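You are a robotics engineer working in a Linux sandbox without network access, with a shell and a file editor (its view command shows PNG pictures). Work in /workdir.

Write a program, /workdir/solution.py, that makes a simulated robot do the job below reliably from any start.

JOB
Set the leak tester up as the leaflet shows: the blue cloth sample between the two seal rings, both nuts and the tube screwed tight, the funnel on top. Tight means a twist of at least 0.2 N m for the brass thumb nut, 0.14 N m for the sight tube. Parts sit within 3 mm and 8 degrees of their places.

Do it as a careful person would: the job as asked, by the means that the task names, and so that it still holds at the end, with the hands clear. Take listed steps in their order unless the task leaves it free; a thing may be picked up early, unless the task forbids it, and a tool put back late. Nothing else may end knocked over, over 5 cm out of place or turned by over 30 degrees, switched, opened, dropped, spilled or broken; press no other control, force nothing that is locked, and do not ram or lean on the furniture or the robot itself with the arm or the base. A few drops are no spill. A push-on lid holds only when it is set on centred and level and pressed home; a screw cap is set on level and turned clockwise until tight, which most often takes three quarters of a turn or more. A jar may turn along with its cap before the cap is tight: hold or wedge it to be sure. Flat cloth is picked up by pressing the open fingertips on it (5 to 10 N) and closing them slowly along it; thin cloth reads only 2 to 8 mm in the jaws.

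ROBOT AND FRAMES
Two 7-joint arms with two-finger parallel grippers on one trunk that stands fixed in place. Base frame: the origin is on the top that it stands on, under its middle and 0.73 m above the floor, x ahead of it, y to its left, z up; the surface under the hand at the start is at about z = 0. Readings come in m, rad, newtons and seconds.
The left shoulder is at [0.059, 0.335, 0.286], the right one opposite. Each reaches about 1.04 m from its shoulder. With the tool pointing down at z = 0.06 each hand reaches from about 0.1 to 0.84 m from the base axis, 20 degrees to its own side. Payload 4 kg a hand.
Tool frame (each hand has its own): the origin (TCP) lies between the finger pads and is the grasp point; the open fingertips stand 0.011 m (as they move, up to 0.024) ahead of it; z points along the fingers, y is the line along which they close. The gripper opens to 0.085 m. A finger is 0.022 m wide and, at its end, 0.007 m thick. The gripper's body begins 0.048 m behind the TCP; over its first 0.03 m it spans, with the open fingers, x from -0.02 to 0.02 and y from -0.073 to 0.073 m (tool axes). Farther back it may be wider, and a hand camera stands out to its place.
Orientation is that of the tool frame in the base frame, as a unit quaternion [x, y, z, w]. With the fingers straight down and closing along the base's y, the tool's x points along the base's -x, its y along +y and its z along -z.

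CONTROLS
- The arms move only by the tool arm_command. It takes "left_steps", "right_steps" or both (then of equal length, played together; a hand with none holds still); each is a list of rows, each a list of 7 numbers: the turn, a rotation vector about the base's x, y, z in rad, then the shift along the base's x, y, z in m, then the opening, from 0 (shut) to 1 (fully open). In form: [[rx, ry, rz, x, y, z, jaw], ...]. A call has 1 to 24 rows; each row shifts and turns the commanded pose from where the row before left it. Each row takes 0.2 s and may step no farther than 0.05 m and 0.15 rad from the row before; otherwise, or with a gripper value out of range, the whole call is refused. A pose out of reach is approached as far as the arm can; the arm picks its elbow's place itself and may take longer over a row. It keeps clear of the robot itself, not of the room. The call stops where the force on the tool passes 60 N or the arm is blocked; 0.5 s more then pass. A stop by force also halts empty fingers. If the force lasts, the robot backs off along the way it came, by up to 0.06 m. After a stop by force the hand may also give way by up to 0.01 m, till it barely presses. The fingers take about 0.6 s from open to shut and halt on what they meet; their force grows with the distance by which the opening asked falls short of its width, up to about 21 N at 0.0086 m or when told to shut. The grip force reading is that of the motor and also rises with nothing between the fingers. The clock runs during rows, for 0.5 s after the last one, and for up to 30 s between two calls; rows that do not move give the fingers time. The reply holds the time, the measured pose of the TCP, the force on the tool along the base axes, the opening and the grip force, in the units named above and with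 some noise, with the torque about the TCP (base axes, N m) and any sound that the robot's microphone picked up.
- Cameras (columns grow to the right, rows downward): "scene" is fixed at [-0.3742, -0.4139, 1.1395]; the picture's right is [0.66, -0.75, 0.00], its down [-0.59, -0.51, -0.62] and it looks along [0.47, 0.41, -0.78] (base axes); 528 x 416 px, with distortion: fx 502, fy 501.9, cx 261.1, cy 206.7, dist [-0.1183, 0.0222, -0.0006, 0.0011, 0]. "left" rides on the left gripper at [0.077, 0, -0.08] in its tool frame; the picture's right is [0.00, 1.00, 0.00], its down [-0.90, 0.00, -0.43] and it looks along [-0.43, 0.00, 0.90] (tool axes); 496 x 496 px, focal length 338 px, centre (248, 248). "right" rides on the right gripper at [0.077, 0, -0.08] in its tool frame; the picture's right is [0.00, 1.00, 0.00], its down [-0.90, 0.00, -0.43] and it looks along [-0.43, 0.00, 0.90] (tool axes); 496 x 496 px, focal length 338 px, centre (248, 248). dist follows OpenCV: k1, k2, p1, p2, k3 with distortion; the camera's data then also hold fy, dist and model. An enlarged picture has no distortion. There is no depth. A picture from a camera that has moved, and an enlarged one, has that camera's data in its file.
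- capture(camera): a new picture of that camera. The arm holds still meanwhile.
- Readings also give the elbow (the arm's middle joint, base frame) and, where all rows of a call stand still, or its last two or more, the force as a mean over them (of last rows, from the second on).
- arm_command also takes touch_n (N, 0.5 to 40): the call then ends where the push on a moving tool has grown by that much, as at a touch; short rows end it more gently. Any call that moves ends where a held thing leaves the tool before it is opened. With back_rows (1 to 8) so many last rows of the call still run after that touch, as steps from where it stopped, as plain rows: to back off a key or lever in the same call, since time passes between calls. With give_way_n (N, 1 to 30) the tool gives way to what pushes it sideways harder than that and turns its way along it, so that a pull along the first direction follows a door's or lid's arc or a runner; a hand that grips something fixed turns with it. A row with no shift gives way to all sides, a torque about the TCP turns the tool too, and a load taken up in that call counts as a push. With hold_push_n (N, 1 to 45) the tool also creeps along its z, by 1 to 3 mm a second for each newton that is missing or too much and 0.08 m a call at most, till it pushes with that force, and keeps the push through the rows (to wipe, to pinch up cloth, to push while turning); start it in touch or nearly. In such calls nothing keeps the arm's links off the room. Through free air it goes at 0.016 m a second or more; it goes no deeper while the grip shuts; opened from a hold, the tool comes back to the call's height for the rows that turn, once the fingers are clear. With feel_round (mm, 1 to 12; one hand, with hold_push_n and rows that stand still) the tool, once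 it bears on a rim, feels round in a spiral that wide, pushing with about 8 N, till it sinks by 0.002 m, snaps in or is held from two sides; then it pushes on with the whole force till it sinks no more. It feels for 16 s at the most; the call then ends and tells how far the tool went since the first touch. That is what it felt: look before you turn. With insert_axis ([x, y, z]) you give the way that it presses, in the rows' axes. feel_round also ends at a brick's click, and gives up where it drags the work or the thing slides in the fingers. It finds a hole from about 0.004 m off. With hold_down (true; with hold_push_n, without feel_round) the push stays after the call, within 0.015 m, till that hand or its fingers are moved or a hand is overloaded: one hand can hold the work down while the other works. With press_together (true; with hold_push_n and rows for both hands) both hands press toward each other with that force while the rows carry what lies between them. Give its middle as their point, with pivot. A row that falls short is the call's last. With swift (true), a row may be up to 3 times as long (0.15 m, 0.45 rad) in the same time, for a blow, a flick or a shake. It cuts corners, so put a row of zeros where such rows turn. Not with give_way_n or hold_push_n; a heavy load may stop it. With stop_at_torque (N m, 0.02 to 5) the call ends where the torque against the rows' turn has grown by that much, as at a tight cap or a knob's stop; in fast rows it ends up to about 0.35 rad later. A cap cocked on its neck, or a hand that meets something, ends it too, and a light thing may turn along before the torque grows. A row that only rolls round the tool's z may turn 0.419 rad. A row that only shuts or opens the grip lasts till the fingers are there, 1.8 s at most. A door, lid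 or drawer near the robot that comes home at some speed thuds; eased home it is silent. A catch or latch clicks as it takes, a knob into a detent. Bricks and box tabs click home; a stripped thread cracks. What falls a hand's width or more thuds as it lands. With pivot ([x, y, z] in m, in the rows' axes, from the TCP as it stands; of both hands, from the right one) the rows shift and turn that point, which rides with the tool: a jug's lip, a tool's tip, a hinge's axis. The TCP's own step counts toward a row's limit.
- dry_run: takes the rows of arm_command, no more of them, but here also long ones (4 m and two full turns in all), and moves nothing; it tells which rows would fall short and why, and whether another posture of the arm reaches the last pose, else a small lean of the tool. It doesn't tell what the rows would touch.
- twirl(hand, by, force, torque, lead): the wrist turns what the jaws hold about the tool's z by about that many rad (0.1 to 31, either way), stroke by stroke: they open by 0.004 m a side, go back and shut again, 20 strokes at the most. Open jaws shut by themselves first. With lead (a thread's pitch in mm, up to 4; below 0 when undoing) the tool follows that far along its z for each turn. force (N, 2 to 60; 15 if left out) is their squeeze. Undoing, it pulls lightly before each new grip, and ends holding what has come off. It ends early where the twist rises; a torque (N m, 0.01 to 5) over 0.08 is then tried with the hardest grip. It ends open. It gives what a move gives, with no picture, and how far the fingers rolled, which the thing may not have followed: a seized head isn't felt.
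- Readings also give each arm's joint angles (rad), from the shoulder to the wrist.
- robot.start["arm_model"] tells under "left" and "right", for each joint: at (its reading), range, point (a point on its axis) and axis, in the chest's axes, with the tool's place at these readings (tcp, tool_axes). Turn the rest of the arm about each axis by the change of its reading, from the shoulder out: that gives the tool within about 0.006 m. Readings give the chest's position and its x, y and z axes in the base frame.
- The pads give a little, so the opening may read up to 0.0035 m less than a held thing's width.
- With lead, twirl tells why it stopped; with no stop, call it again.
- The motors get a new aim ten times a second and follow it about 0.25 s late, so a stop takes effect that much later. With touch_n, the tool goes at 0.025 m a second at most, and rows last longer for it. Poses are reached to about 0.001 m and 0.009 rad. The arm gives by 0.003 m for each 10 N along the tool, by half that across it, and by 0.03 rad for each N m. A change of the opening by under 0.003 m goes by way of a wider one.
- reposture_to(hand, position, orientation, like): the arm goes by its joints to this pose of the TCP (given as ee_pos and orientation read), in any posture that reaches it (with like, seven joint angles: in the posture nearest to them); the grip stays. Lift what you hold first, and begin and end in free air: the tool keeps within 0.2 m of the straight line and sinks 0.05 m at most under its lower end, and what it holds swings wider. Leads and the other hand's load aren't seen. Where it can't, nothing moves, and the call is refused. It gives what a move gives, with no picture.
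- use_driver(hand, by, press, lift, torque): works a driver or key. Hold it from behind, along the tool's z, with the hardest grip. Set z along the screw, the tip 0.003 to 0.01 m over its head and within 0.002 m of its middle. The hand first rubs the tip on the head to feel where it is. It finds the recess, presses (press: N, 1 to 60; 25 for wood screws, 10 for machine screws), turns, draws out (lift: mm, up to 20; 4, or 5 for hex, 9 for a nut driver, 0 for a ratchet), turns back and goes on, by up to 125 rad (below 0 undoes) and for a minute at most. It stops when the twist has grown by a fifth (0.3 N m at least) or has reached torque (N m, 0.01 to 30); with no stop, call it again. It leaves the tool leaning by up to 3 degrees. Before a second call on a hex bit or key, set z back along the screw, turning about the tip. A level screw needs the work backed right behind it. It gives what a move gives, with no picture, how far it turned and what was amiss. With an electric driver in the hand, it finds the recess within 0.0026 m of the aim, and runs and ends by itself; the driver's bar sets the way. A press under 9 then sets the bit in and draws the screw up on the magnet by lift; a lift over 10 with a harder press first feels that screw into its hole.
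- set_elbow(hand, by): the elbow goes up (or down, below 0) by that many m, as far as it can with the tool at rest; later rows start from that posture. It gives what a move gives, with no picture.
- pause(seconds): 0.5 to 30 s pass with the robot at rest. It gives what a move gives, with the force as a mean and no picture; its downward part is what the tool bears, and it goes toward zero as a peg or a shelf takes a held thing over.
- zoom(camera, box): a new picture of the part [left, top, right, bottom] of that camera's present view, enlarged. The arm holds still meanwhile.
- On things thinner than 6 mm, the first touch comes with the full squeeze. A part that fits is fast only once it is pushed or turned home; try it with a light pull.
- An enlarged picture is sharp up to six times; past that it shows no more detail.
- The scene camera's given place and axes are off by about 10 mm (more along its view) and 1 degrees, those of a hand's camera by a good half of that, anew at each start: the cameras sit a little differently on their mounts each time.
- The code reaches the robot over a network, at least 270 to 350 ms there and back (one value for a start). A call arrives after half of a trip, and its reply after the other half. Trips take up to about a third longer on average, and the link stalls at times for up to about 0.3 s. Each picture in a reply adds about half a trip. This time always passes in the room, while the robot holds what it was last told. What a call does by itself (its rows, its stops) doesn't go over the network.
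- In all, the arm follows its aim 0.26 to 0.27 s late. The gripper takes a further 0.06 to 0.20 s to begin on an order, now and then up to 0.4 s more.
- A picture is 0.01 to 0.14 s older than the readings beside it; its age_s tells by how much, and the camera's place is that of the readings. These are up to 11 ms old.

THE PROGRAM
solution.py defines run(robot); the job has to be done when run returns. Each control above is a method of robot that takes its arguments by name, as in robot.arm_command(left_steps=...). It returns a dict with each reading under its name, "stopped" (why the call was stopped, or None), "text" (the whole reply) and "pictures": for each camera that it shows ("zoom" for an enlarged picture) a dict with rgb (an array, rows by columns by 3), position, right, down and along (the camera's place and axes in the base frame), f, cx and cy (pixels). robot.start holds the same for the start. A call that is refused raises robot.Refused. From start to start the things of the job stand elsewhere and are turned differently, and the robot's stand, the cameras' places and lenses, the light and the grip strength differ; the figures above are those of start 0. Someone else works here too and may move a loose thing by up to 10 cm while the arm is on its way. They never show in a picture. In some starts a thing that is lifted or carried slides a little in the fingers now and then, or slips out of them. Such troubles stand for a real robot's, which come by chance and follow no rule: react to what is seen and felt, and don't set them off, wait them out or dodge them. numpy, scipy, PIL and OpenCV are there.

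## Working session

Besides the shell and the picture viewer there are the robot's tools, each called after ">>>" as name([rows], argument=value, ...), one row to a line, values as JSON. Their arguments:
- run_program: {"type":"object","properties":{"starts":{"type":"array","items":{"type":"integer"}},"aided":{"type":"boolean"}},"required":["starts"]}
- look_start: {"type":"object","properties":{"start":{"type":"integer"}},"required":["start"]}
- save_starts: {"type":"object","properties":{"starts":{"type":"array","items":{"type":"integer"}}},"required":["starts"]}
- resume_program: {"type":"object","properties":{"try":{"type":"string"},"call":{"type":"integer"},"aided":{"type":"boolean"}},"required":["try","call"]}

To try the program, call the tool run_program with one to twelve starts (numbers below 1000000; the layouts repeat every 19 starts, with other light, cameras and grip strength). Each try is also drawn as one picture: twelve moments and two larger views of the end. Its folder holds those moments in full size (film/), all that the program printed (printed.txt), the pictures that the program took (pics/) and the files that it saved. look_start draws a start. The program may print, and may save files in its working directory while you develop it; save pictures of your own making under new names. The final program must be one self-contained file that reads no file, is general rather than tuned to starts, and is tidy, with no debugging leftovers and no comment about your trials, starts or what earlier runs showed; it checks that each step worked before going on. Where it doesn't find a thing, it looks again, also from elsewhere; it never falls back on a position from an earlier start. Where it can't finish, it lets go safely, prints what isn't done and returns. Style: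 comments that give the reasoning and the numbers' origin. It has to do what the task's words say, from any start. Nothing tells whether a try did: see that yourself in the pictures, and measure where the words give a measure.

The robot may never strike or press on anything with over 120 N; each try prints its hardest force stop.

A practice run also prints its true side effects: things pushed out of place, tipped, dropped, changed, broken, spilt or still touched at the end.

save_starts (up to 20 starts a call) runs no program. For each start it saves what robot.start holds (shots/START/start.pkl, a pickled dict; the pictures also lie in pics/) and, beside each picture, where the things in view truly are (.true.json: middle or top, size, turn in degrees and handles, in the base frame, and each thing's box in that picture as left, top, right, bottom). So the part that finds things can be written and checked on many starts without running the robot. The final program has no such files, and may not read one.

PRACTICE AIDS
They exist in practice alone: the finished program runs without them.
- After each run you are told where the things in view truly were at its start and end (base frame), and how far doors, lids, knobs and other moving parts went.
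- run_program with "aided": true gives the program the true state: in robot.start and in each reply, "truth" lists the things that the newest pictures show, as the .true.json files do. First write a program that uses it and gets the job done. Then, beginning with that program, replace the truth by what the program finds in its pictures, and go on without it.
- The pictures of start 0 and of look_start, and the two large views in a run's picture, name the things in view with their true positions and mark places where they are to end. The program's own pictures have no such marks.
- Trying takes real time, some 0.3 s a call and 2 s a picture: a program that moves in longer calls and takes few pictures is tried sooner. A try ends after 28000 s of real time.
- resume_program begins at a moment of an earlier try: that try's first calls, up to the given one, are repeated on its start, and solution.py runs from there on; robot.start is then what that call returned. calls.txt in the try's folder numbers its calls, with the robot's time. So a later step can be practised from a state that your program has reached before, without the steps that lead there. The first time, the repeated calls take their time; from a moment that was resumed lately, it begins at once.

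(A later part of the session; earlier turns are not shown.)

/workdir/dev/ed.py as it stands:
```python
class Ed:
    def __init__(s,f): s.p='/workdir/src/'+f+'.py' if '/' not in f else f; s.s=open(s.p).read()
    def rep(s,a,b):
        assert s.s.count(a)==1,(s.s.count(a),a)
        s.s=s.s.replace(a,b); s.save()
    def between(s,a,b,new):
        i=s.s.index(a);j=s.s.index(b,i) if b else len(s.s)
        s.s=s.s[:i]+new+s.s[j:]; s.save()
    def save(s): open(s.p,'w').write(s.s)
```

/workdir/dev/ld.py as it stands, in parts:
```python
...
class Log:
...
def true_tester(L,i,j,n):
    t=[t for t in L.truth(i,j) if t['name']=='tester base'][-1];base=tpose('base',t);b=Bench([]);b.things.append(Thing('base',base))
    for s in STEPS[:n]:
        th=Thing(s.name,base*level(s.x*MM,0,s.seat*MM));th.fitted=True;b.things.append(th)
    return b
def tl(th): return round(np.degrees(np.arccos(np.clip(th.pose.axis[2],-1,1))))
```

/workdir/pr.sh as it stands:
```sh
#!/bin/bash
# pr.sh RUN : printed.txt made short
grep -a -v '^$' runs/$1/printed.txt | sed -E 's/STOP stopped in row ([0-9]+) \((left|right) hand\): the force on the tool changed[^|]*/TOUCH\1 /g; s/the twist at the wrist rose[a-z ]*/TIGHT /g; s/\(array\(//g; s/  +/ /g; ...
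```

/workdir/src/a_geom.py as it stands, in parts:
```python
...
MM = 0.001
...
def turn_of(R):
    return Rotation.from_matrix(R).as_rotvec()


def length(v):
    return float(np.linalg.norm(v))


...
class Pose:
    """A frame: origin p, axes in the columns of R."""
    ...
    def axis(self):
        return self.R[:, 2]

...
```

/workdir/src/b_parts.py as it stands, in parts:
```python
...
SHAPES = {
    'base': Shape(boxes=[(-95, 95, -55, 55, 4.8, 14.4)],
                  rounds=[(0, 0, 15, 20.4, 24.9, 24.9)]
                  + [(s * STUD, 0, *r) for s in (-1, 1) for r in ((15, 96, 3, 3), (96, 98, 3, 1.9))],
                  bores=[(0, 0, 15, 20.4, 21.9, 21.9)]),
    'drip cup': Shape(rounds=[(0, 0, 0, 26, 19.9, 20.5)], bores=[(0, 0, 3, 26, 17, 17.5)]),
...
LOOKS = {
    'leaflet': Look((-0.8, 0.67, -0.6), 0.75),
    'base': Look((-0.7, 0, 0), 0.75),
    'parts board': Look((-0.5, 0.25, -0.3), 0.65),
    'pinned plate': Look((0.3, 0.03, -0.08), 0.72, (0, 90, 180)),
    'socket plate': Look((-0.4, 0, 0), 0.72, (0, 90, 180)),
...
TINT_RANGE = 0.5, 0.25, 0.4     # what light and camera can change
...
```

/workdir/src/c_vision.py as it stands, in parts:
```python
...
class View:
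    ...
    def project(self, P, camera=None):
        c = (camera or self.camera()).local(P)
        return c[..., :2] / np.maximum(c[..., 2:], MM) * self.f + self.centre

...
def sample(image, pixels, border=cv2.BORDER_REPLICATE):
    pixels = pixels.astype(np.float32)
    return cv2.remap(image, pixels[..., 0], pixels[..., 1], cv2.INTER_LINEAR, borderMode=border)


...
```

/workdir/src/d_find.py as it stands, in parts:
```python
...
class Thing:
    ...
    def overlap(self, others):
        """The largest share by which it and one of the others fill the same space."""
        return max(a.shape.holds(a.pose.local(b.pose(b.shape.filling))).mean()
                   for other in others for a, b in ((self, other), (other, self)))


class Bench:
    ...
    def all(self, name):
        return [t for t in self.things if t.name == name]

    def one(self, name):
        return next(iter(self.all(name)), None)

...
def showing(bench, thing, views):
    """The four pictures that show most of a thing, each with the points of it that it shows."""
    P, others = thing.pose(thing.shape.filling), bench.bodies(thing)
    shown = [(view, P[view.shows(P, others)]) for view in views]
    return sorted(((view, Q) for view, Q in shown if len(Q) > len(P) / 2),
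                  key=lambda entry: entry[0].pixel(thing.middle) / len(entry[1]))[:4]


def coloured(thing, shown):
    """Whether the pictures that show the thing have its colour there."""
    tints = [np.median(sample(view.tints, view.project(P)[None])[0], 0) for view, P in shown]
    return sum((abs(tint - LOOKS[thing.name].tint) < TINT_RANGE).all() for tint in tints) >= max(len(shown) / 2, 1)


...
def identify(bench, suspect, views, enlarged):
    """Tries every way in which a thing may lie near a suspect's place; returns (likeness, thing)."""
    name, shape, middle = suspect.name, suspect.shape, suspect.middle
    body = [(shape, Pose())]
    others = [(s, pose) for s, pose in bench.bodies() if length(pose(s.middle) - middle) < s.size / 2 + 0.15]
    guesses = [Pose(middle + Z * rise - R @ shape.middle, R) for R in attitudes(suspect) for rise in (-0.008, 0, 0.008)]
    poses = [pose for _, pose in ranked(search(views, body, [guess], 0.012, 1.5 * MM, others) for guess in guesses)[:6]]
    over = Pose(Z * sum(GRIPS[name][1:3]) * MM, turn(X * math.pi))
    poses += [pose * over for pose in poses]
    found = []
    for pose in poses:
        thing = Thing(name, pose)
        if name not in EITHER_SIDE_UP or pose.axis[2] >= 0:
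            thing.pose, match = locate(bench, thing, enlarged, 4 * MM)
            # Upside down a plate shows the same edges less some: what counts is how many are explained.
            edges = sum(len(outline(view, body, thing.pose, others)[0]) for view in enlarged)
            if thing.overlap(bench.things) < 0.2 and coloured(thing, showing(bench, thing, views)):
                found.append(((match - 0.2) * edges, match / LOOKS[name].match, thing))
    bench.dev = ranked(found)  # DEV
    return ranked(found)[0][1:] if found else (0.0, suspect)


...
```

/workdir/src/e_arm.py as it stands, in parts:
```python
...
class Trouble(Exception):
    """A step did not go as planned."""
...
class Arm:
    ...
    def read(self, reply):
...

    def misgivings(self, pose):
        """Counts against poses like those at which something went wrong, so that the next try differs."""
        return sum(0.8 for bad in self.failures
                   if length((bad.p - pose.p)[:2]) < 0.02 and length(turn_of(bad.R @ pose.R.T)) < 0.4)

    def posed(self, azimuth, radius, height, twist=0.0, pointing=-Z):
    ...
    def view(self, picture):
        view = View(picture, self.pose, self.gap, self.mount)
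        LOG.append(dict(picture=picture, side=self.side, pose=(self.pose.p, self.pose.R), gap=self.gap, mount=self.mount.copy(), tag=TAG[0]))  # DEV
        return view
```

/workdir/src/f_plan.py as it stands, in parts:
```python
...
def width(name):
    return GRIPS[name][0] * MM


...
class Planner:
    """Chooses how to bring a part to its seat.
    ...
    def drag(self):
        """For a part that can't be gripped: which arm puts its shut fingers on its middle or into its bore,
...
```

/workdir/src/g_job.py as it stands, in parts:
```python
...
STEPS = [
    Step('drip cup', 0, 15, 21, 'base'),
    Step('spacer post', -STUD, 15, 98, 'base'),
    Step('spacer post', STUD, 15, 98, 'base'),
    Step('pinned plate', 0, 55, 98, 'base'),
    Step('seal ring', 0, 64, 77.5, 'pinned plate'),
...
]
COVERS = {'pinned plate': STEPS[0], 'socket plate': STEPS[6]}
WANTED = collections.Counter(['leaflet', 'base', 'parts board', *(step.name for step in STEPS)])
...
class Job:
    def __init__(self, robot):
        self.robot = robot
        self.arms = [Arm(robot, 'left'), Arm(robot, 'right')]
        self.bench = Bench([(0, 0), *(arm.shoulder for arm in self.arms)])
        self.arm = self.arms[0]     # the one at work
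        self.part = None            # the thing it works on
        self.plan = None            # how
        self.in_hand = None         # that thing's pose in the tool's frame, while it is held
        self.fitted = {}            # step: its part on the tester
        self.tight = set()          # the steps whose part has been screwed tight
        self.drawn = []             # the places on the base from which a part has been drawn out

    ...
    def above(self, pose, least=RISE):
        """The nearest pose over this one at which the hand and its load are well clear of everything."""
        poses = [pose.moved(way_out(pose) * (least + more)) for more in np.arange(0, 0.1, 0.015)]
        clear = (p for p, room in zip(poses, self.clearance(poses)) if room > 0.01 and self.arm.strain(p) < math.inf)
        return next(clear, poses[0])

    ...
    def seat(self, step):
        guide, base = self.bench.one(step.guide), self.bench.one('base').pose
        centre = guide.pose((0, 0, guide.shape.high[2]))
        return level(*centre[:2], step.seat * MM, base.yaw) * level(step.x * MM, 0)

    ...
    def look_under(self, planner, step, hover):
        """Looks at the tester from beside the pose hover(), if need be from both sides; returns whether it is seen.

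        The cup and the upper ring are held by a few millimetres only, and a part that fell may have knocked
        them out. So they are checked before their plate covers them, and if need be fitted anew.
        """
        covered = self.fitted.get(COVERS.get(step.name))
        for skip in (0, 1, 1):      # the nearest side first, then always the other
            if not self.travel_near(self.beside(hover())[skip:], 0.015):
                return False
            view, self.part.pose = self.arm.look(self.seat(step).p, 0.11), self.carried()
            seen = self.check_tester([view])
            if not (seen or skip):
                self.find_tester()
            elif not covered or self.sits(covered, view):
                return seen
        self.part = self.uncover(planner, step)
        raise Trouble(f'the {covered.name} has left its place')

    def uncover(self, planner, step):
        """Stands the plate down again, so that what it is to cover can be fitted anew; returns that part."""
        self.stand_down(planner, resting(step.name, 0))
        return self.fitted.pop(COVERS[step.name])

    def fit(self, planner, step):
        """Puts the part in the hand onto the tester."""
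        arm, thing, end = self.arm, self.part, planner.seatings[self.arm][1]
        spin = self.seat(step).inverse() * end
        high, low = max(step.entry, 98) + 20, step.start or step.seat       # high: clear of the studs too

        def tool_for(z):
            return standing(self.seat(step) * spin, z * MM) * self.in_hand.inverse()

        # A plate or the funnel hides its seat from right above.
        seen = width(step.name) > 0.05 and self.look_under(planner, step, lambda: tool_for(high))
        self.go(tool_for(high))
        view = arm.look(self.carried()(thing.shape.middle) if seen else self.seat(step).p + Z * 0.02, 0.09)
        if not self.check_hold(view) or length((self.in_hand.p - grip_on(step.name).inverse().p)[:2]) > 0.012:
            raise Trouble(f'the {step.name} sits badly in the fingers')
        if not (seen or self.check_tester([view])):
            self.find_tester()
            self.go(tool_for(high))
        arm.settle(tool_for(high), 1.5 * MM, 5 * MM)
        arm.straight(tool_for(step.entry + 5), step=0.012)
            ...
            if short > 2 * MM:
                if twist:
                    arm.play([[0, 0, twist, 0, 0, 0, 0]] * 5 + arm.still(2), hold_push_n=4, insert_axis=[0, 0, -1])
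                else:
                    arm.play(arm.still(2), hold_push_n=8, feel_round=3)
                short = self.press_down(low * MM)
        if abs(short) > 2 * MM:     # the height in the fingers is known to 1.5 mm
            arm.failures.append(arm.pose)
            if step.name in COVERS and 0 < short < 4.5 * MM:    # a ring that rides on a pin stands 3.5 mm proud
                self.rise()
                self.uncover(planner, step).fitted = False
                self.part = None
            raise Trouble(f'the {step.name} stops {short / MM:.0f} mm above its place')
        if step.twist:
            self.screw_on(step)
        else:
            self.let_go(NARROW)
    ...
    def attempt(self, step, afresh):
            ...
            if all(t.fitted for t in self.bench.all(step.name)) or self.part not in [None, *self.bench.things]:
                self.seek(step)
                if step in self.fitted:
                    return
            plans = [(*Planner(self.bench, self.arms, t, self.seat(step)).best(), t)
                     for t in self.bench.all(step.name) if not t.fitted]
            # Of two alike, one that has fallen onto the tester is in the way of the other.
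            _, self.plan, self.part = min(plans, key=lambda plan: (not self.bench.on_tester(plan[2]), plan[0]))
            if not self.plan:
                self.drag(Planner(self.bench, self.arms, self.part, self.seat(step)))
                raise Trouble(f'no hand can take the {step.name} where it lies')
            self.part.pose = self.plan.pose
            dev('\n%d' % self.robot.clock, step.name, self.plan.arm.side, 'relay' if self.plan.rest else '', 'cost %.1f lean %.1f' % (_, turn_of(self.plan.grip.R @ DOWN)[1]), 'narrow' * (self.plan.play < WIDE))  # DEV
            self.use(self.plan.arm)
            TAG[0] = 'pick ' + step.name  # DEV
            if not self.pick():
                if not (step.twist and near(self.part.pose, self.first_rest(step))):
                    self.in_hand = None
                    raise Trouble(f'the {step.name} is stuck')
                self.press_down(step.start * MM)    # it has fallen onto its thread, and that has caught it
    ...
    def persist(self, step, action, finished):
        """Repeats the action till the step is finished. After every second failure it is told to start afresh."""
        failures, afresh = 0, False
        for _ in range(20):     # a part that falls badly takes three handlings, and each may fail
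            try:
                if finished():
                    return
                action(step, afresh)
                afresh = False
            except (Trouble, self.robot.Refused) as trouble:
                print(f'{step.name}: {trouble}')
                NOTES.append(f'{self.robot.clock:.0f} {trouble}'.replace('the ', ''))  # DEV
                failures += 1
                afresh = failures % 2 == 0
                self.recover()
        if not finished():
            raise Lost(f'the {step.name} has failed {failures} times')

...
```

View /workdir/v/q11.png

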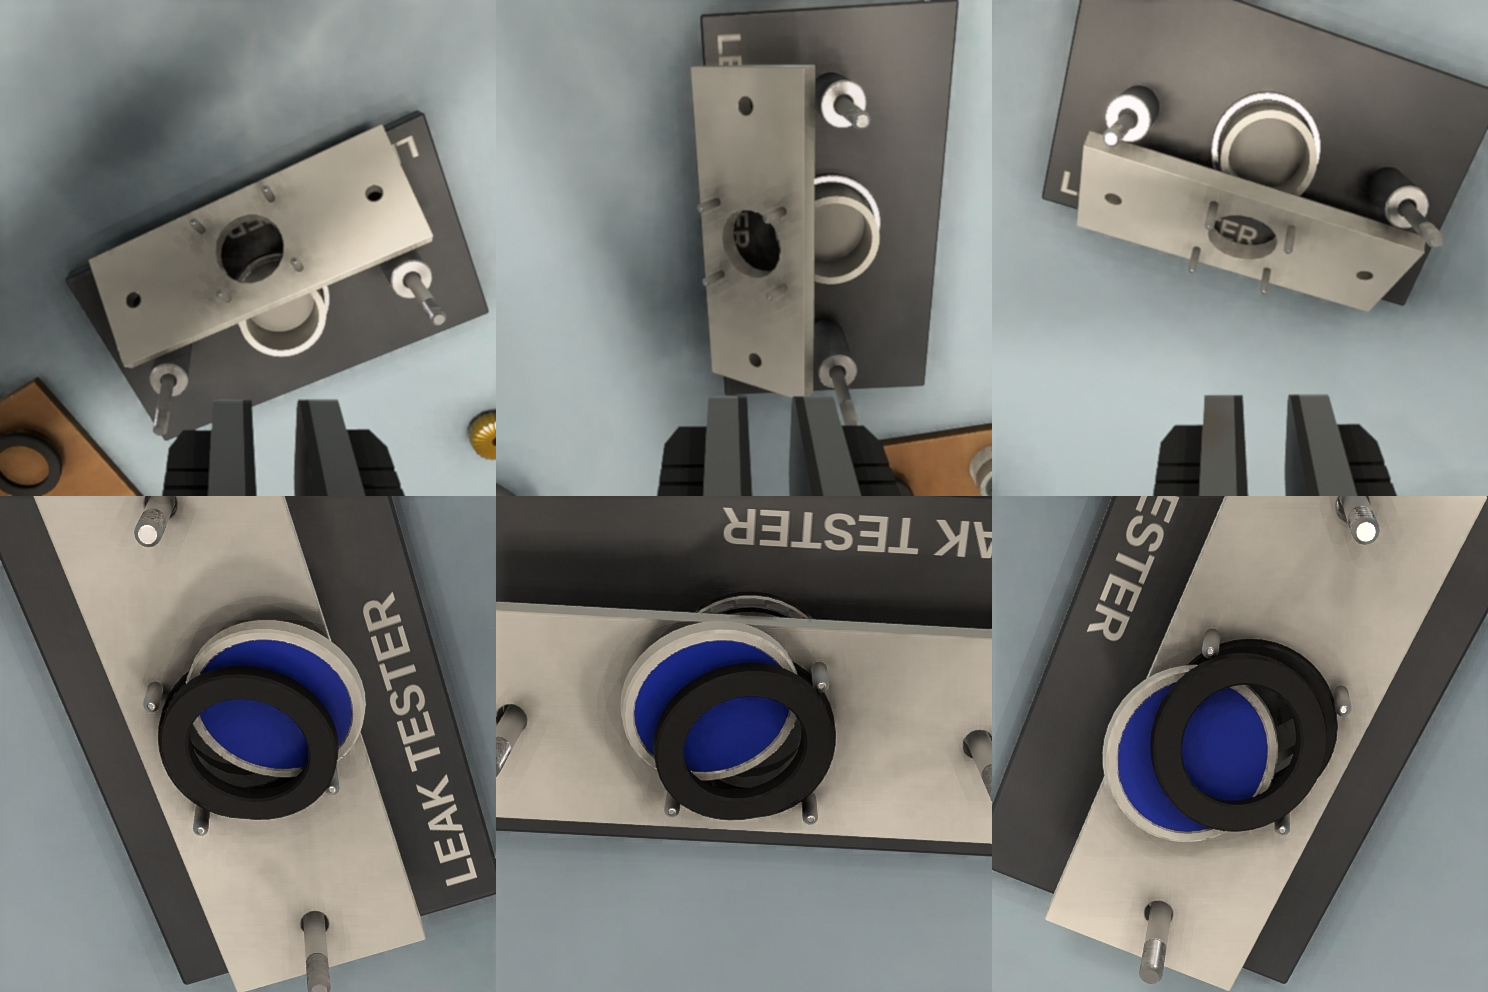

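```bash
cd /workdir; cat > dev/q12.py <<'E'
exec(open('/workdir/dev/ld.py').read())
def tints(th,shown): return [np.median(sample(v.tints,v.project(P)[None])[0],0).round(2).tolist() for v,P in shown]
col=coloured
for r,i,n,name,mid,ax in(('024_start18',158,3,'pinned plate',(.242,.13,.045),Z),('024_start2',239,6,'seal ring',(.26,.15,.077),Z)):
    L=Log(r);b=true_tester(L,i-2,i+6,n);W=[L[i+k] for k in(0,2,4)];E=[L[i+k] for k in(1,3,5)]
    R=b.one('base').pose.R;t=Thing(name,Pose(np.array(mid)-R@SHAPES[name].middle,R))
    coloured=lambda *a:True
    m,t=identify(b,t,W,E);print(r,m,t.middle*1e3,tl(t),t.overlap(b.things),np.round(tints(t,showing(b,t,W)),2),LOOKS[name].tint)
E
OMP_NUM_THREADS=1 python3 dev/q12.py; for s in 2 9 17 6 18; do echo == $s; ./pr.sh 024_start$s | grep -a 'TRUE' | sed -E 's/(WARY [0-9]+|unwind [^|]*) ?\| //g; s/examined \[[^]]*\]/ex/g; s/DRY[^|]*\|//g' | cut -c1-520; done
```

```text
024_start18 1.0060882668906592 [243.82 129.09  40.32] 36 0.0 [[-0.09  0.05 -0.1 ]
 [-0.23  0.05 -0.11]
 [-0.32  0.05 -0.11]] (0.3, 0.03, -0.08)
024_start2 0.566052758787482 [272.04 151.22  67.76] 23 0.06333333333333334 [[-0.34  0.05 -0.05]
 [-0.16  0.04  0.07]
 [-1.21 -0.08  0.71]] (-1.15, 0.07, -0.07)
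== 2
ex [0.288 0.118 0.018] [0.1 -0.07 0.99] 0.53 | ex [0.203 -0.114 0.026] [0.53 0.54 0.65] 0.0 | ex [0.16 -0.059 0.015] [0. -0. 1.] 0.0 | ex [0.549 -0.504 0.051] [-0.01 0.11 0.99] 0.0 | ex [0.54 -0.476 0.1] [-0.03 -0.1 0.99] 0.0 | tester [-0.2 -0.3] 0.002 0.69 | STRANDED 0.57 [-3., -45., 18.]), array([0., -0., 1.])) | TOUCH3 | DRAG left tilt 0.6 touch -5.9 [28. -28. 0.] | TRUE seal ring@([-3, -44, 20], 169) | seal ring: the seal ring had fallen onto the base
ex [0.297 0.11 0.016] [0.48 -0.46 0.75] 0.72 | ex [0.159 -0.06 0.015] [0. -0. 1.] 0.0 | TRUE seal ring@([-1, -57, 17], 138) | 
ex [0.258 0.119 0.067] [0. 0. 1.] 0.72 | ex [0.3 0.113 0.003] [0. -0. 1.] 0.0 | TRUE seal ring@([-23, -22, 67], 0) | 
ex [0.258 0.119 0.067] [-0. -0. 1.] 0.8 | ex [0.298 0.109 0.018] [-0. 0. 1.] 0.0 | TRUE seal ring@([-23, -22, 67], 0) | 
ex [0.241 0.046 0.016] [0.25 -0.24 0.94] 1.09 | TRUE sample hoop@([-88, -61, 15], 159) | 
ex [0.305 0.096 0.013] [0.39 -0.34 0.86] 1.12 | TRUE sample hoop@([-8, -73, 13], 31) | 
ex [0.292 0.116 0.018] [-0. 0. 1.] 0.67 | ex [0.259 0.067 0.031] [-0.71 0.69 0.17] 0.49 | ex [0.558 0.548 0.012] [0. 0. 1.] 0.42 | ex [0.551 -0.502 0.05] [-0.18 -0.07 0.98] 0.0 | ex [0.44 -0.522 0.106] [-0.06 -0.76 0.64] 0.0 | TRUE seal ring@([-1, -49, 18], 180) | 
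ex [0.303 0.13 0.018] [-0. 0. 1.] 0.8 | TRUE seal ring@([16, -47, 18], 180) | 
ex [0.26 0.15 0.077] [-0.31 0. 0.95] 0.0 | ex [0.269 0.146 0.107] [-0.39 0.02 0.92] 0.31 | ex [0.266 0.149 0.094] [-0.38 0.07 0.92] 0.39 | ex [0.244 0.075 0.016] [-0.49 0.51 0.71] 0.0 | ex [0.515 -0.529 0.003] [0. -0. 1.] 0.0 | tester [-0.5 -0.3] -0.001 0.59 | STRANDED 0.27 [-32., 59., 32.]), array([0.71, -0.7 , -0.03])) | ex [0.263 0.15 0.1] [0.14 -0.2 0.97] 0.33 | ex [0.614 0.363 0.117] [-0.04 -0.76 0.65] 0.0 | ex [0.619 0.348 0.083] [-0.11 -0.76 0.65] 0.0 | TRUE seal ring@([1, -2, 78], 162) | Stopped: the seal r
== 9
ex [0.225 0.034 0.018] [-0. -0. 1.] 0.85 | TRUE seal ring@([-24, 47, 18], 180) | 
ex [0.236 0.155 0.011] [0.14 0.38 0.91] 0.7 | ex [0.301 0.115 0.003] [-0.33 -0.92 0.19] 0.45 | ex [0.277 -0.236 0.015] [0. -0. 1.] 0.0 | ex [0.432 0.412 0.012] [-0. 0. 1.] 0.0 | ex [0.258 -0.2 0.079] [0.09 -0.07 0.99] 0.0 | TRUE seal ring@([7, -71, 11], 24) | 
ex [0.222 0.027 0.003] [0. 0. 1.] 0.58 | ex [0.236 0.154 0.008] [0.34 -0.76 0.56] 0.0 | ex [0.437 0.412 0.012] [-0. 0. 1.] 0.0 | ex [0.435 0.396 0.079] [-0.11 0.1 0.99] 0.0 | tester [-0.1 -0.3] -0.005 0.72 | STRANDED 0.35 [-22., 55., 18.]), array([0., 0., 1.])) | ex [0.073 0.001 0.091] [1. 0. 0.08] 0.35 | TRUE seal ring@([-24, 58, 16], 140) | 
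ex [0.236 0.153 0.003] [-0. 0. 1.] 0.0 | ex [0.221 0.023 0.016] [-0.21 -0.6 0.77] 0.89 | TRUE seal ring@([-24, 58, 16], 141) | 
ex [0.23 0.039 0.027] [0.24 0.38 0.89] 1.11 | TRUE sample hoop@([-27, 40, 27], 26) | TOUCH3 | DRAG left tilt 0.3 touch -14.4 [-0. -40. 0.] | sample hoop: no hand can take the sample hoop where it lies
ex [0.254 0.026 0.084] [0.19 -0.78 0.59] 0.0 | doubt seal ring | find seal ring [] | ex [0.23 0.037 0.026] [0.18 0.19 0.96] 0.0 | tester [0.3 0.1] 0.002 0.71 | STRANDED 0.60 [-27., 41., 30.]), array([-0.07, 0.48, 0.88])) | TOUCH4 | DRAG left tilt 0.6 touch -23.0 [-0. -40. 0.] | TRUE sample hoop@([-27, 43, 27], 27) | sample hoop: the sample hoop had fallen onto the base
ex [0.224 0.023 0.015] [-0.09 -0.35 0.93] 0.96 | TRUE sample hoop@([-26, 57, 17], 28) | 
ex [0.233 0.019 0.016] [-0.14 -0.4 0.91] 1.12 | TRUE sample hoop@([-36, 58, 16], 25) | 
ex [0.225 0.068 0.078] [-0.11 0.41 0.91] 0.98 | TRUE sample hoop@([-12, 14, 78], 25) | 
ex [0.211 0.007 0.003] [-0. 0. 1.] 0.92 | TRUE seal ring@([-19, 76, 3], 180) | 
ex [0.209 0.035 0.018] [-0. 0. 1.] 0.73 | ex [0.208 0.058 0.118] [-0.2 -0.81 0.55] 0.0 | TRUE seal ring@([-8, 51, 18], 0) | 
ex [0.212 0.02 0.012] [-0.15 -0.38 0.91] 0.7 | ex [0.219 0.079 0.096] [0.05 0.04 1.] 0.0 | TRUE seal ring@([-16, 64, 13], 151) | 
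ex [0.213 0.049 0.03] [-0.12 -0.59 0.8] 0.6 | ex [0.218 0.075 0.1] [0.09 -0.06 0.99] 0.0 | ex [0.429 0.406 0.012] [-0. 0. 1.] 0.0 | ex [0.432 0.423 0.012] [-0. -0. 1.] 0.0 | ex [0.438 0.389 0.118] [-0.4 0.64 0.66] 0.0 | tester [0.2 0.3] -0.002 0.63 | STRANDED 0.44 [-7., 36., 30.]), array([-0.13, -0.58, 0.8])) | TOUCH4 | DRAG left tilt 0.0 touch -21.5 [-15. -37. 0.] | TRUE seal ring@([-7, 36, 31], 142) | seal ring: the seal ring had fallen onto the base
ex [0.196 0.001 0.003] [0. -0. 1.] 1.04 | TRUE seal ring@([-7, 87, 3], 0) | 
== 17
ex [0.243 0.034 0.028] [-0. 0. 1.] 0.99 | TRUE drip cup@([-1, 0, 28], 0) | 
ex [0.244 0.035 0.067] [-0. -0. 1.] 0.92 | TRUE seal ring@([0, 0, 67], 0) | 
ex [0.245 0.035 0.068] [0.01 -0.03 1.] 0.9 | TRUE seal ring@([0, -1, 67], 0) | 
ex [0.245 0.035 0.067] [-0. -0. 1.] 0.96 | TRUE seal ring@([0, -1, 67], 0) | 
ex [0.277 -0.111 0.003] [0. -0. 1.] 1.15 | TRUE sample hoop@([-147, -33, 3], 0) | 
ex [0.253 0.006 0.075] [-0.28 -0.27 0.92] 1.05 | TRUE sample hoop@([-30, -9, 74], 23) | 
ex [0.256 0.001 0.075] [-0.05 -0.35 0.93] 0.84 | ex [0.361 0.222 0.019] [-0.18 -0.06 0.98] 0.0 | TRUE seal ring@([-35, -12, 74], 21) | 
ex [0.247 0.01 0.078] [-0. -0.48 0.88] 0.85 | TRUE seal ring@([-26, -3, 77], 29) | 
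ex [0.248 0.014 0.079] [0.03 -0.56 0.83] 0.85 | ex [0.361 0.221 0.022] [-0.16 -0.03 0.99] 0.0 | TRUE seal ring@([-22, -4, 78], 33) | 
== 6
ex [0.31 0.2 0.01] [-0. -0. -1.] 0.96 | TRUE socket plate@([-2, -119, 11], 180) | 
ex [0.285 0.204 0.01] [0. 0. 1.] 0.97 | TRUE socket plate@([10, -96, 11], 0) | 
ex [0.285 0.204 0.01] [-0. 0. 1.] 0.95 | TRUE socket plate@([10, -96, 11], 0) | 
ex [0.285 0.204 0.01] [0. 0. 1.] 0.92 | TRUE socket plate@([10, -96, 11], 0) | 
ex [0.285 0.204 0.01] [-0. -0. 1.] 0.93 | TRUE socket plate@([10, -96, 11], 0) | 
ex [0.285 0.204 0.01] [-0. 0. 1.] 0.92 | TRUE socket plate@([10, -96, 11], 0) | 
ex [0.285 0.204 0.01] [-0. 0. 1.] 0.91 | TRUE socket plate@([10, -96, 11], 0) | 
ex [0.285 0.204 0.01] [0. -0. 1.] 0.94 | TRUE socket plate@([10, -96, 11], 0) | 
ex [0.285 0.204 0.01] [-0. -0. 1.] 0.94 | TRUE socket plate@([10, -96, 11], 0) | 
ex [0.285 0.204 0.01] [0. 0. 1.] 0.95 | TRUE socket plate@([10, -96, 11], 0) | 
ex [0.285 0.204 0.01] [0. -0. 1.] 0.96 | TRUE socket plate@([10, -96, 11], 0) | 
ex [0.204 0.131 0.072] [0.05 -0.26 0.96] 0.73 | ex [0.198 0.172 0.08] [0.06 0.08 0.99] 0.0 | TRUE seal ring@([-36, 4, 72], 15) | 
ex [0.223 0.124 0.095] [-0. 0. 1.] 0.71 | TRUE thumb nut@([-48, -12, 95], 0) | 
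ex [0.226 0.116 0.096] [0.37 -0.01 0.93] 0.77 | TRUE thumb nut@([-57, -13, 97], 21) | 
ex [0.229 0.116 0.093] [0.37 0.05 0.93] 0.77 | TRUE thumb nut@([-58, -16, 94], 21) | 
ex [0.253 0.118 0.022] [0. 0. -1.] 0.76 | ex [0.237 0.129 0.077] [0.95 0.19 -0.23] 0.0 | TRUE thumb nut@([-64, -39, 22], 180) | 
ex [0.258 0.137 0.022] [0. -0. 1.] 0.75 | ex [0.25 0.12 0.06] [-0.06 0.01 1.] 0.0 | TRUE thumb nut@([251, -210, 7], 0) | 
== 18
ex [0.294 0.106 0.034] [-0.01 0.02 1.] 1.07 | TRUE drip cup@([-7, -17, 34], 0) | 
ex [0.292 0.107 0.034] [0.01 0.02 1.] 1.03 | TRUE drip cup@([-5, -14, 34], 0) | 
ex [0.332 0.335 0.025] [-0.02 -0.06 1.] 0.0 | ex [0.337 0.324 0.02] [-0. -0. 1.] 0.14 | ex [0.294 0.08 0.035] [0. -0. 1.] 1.2 | TRUE spacer post@([-31, -25, 35], 0) | 
ex [0.336 0.336 0.028] [-0. -0.01 1.] 0.0 | ex [0.394 0.035 0.009] [-0.87 0.49 0.] 1.06 | TRUE spacer post@([-43, -134, 9], 90) | 
ex [0.262 0.204 0.017] [-0.31 -0.95 0.04] 0.0 | ex [0.238 0.142 0.024] [-0.85 0.52 0.] 0.95 | TRUE spacer post@([10, 48, 24], 91) | 
ex [0.317 0.246 0.009] [-0.34 -0.94 0.] 0.89 | TRUE spacer post@([134, 5, 9], 90) | 
ex [0.206 0.136 0.018] [-0.3 0.1 0.95] 1.04 | TRUE pinned plate@([-6, 76, 20], 19) | 
ex [0.242 0.13 0.045] [0.02 -0.03 1.] 0.0 | ex [0.175 0.107 0.074] [-0.9 0.29 -0.32] 0.27 | ex [0.192 -0.589 0.068] [0. -0.97 -0.26] 0.51 | ex [0.168 -0.591 0.072] [-0. -0.96 -0.26] 0.31 | ex [0.439 0.489 0.019] [0. -0. 1.] 0.0 | ex [0.528 -0.014 0.078] [-0.97 0.21 0.15] 0.2 | TRUE pinned plate@([-1, 39, 41], 36) | Stopped: the pinned plate is nowhere to be seen
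```

```bash
cd /workdir; cat > /tmp/e2.py <<'E'
exec(open('dev/ed.py').read())
e=Ed('e_arm')
e.rep('''    def misgivings(self, pose):
        """Counts against poses like those at which something went wrong, so that the next try differs."""
        return sum(0.8 for bad in self.failures
                   if length((bad.p - pose.p)[:2]) < 0.02 and length(turn_of(bad.R @ pose.R.T)) < 0.4)
''','''    def failed_at(self, pose):
        """How often something has gone wrong at or over a pose like this one."""
        return sum(length((bad.p - pose.p)[:2]) < 0.04 and length(turn_of(bad.R @ pose.R.T)) < 0.4
                   for bad in self.failures)

    def misgivings(self, pose):
        """Makes the next try differ: a little after one failure, and at any cost after three."""
        return 0.8 * self.failed_at(pose) ** 3
''')
d=Ed('d_find')
d.rep('''def coloured(thing, shown):
    """Whether the pictures that show the thing have its colour there."""
    tints = [np.median(sample(view.tints, view.project(P)[None])[0], 0) for view, P in shown]
    return sum((abs(tint - LOOKS[thing.name].tint) < TINT_RANGE).all() for tint in tints) >= max(len(shown) / 2, 1)
''','''def coloured(thing, shown, shade=0.0):
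    """Whether the pictures that show the thing have its colour there, or one that is darker by up to shade."""
    tints = [np.median(sample(view.tints, view.project(P)[None])[0], 0) for view, P in shown]
    usual, leeway = LOOKS[thing.name].tint - X * shade / 2, TINT_RANGE + X * shade / 2
    return sum((abs(tint - usual) < leeway).all() for tint in tints) >= max(len(shown) / 2, 1)
''')
d.rep('''    poses += [pose * over for pose in poses]
    found = []
''','''    poses += [pose * over for pose in poses]
    # In falling it may have knocked a thin part aside, and be in that one's place now.
    firm = [t for t in bench.things if t.name == name or t.shape.high[2] > 5 * MM]
    found = []
''')
d.rep('''            if thing.overlap(bench.things) < 0.2 and coloured(thing, showing(bench, thing, views)):
''','''            shade = 0.5 * length(thing.pose.axis[:2])       # the light comes from above
            if thing.overlap(firm) < 0.2 and coloured(thing, showing(bench, thing, views), shade):
''')
g=Ed('g_job')
g.rep("COVERS = {'pinned plate': STEPS[0], 'socket plate': STEPS[6]}","COVERS = {STEPS[upper]: STEPS[lower] for upper, lower in ((3, 0), (5, 4), (6, 5), (7, 6))}")
g.rep('''        The cup and the upper ring are held by a few millimetres only, and a part that fell may have knocked
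        them out. So they are checked before their plate covers them, and if need be fitted anew.
''','''        Cup, rings and hoop are held by a few millimetres only, and a part that fell may have knocked them
        out. So they are checked before they are covered, and if need be fitted anew.
''')
g.rep("COVERS.get(step.name)","COVERS.get(step)")
g.rep('''Stands the plate down again, so that what it is to cover can be fitted anew; returns that part.''','''Stands the part down again, so that the one it is to cover can be fitted anew; returns that one.''')
g.rep("COVERS[step.name]","COVERS[step]")
g.rep('''        # A plate or the funnel hides its seat from right above.
        seen = width(step.name) > 0.05 and self.look_under(planner, step, lambda: tool_for(high))
''','''        seen = False
        if width(step.name) > 0.05:     # a plate or the funnel hides its seat from right above
            seen = self.look_under(planner, step, lambda: tool_for(high))
        elif step in COVERS and arm.failures:
            self.look_under(planner, step, lambda: tool_for(high))
''')
g.rep("if step.name in COVERS and 0 < short < 4.5 * MM:    # a","if 'plate' in step.name and 0 < short < 4.5 * MM:   # a")
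g.rep('''            if not self.plan:
                self.drag(Planner(self.bench, self.arms, self.part, self.seat(step)))
                raise Trouble(f'no hand can take the {step.name} where it lies')
''','''            if not self.plan or self.plan.arm.failed_at(self.plan.pose * self.plan.grip) > 2:
                if self.drag(Planner(self.bench, self.arms, self.part, self.seat(step))) or not self.plan:
                    raise Trouble(f'no hand can take the {step.name} where it lies')
''')
g.rep("for _ in range(20):     # a part that falls badly takes three handlings, and each may fail","for _ in range(30):     # a part that falls badly takes three handlings, and each may fail several times")
g.rep('''            self.part = None
            self.persist(step, self.attempt,''','''            self.part = None
            for arm in self.arms:
                arm.failures.clear()
            self.persist(step, self.attempt,''')
E
python3 /tmp/e2.py; sed -i 's/    coloured=lambda \*a:True//' dev/q12.py; OMP_NUM_THREADS=1 python3 dev/q12.py; grep -n "COVERS" src/*.py
```

```text
024_start18 1.0060882668906592 [243.82 129.09  40.32] 36 0.0 [[-0.09  0.05 -0.1 ]
 [-0.23  0.05 -0.11]
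 [-0.32  0.05 -0.11]] (0.3, 0.03, -0.08)
024_start2 0.7561741034028868 [260.02 150.21  77.89] 18 0.23666666666666666 [[-1.44  0.06 -0.05]
 [-1.38  0.05 -0.05]
 [-1.41  0.06 -0.05]] (-1.15, 0.07, -0.07)
src/g_job.py:32:COVERS = {STEPS[upper]: STEPS[lower] for upper, lower in ((3, 0), (5, 4), (6, 5), (7, 6))}
src/g_job.py:477:        covered = self.fitted.get(COVERS.get(step))
src/g_job.py:493:        return self.fitted.pop(COVERS[step])
src/g_job.py:507:        elif step in COVERS and arm.failures:
```

```bash
cd /workdir && ls && cat mk.sh final.sh pr.sh && wc -l src/*.py solution.py
```

```text
build.py
dev
final.sh
mk.sh
old
pics
pr.sh
runs
sheet.py
shots
solution.py
src
start0
tab.py
v
#!/bin/bash
cd /workdir; python3 build.py src/a_geom.py src/b_parts.py src/c_vision.py src/d_find.py src/e_arm.py src/f_plan.py src/g_job.py dev/devlog.py ${@:-dev/main.py}
#!/bin/bash
cd /workdir; python3 build.py --final src/0_head.py src/a_geom.py src/b_parts.py src/c_vision.py src/d_find.py src/e_arm.py src/f_plan.py src/g_job.py src/h_main.py
#!/bin/bash
# pr.sh RUN : printed.txt made short
grep -a -v '^$' runs/$1/printed.txt | sed -E 's/STOP stopped in row ([0-9]+) \((left|right) hand\): the force on the tool changed[^|]*/TOUCH\1 /g; s/the twist at the wrist rose[a-z ]*/TIGHT /g; s/\(array\(//g; s/  +/ /g; s/\[ /[/g; s/ \]/]/g; s/-0\.0 /0 /g; s/DRY (left|right) [a-z]+ hand would fall short: row[s]? [0-9, ]+/DRY /g; s/; another posture[^|]*//g'
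    15 src/0_head.py
   192 src/a_geom.py
   108 src/b_parts.py
   199 src/c_vision.py
   352 src/d_find.py
   218 src/e_arm.py
   241 src/f_plan.py
   756 src/g_job.py
     4 src/h_main.py
  2139 solution.py
  4224 total
```

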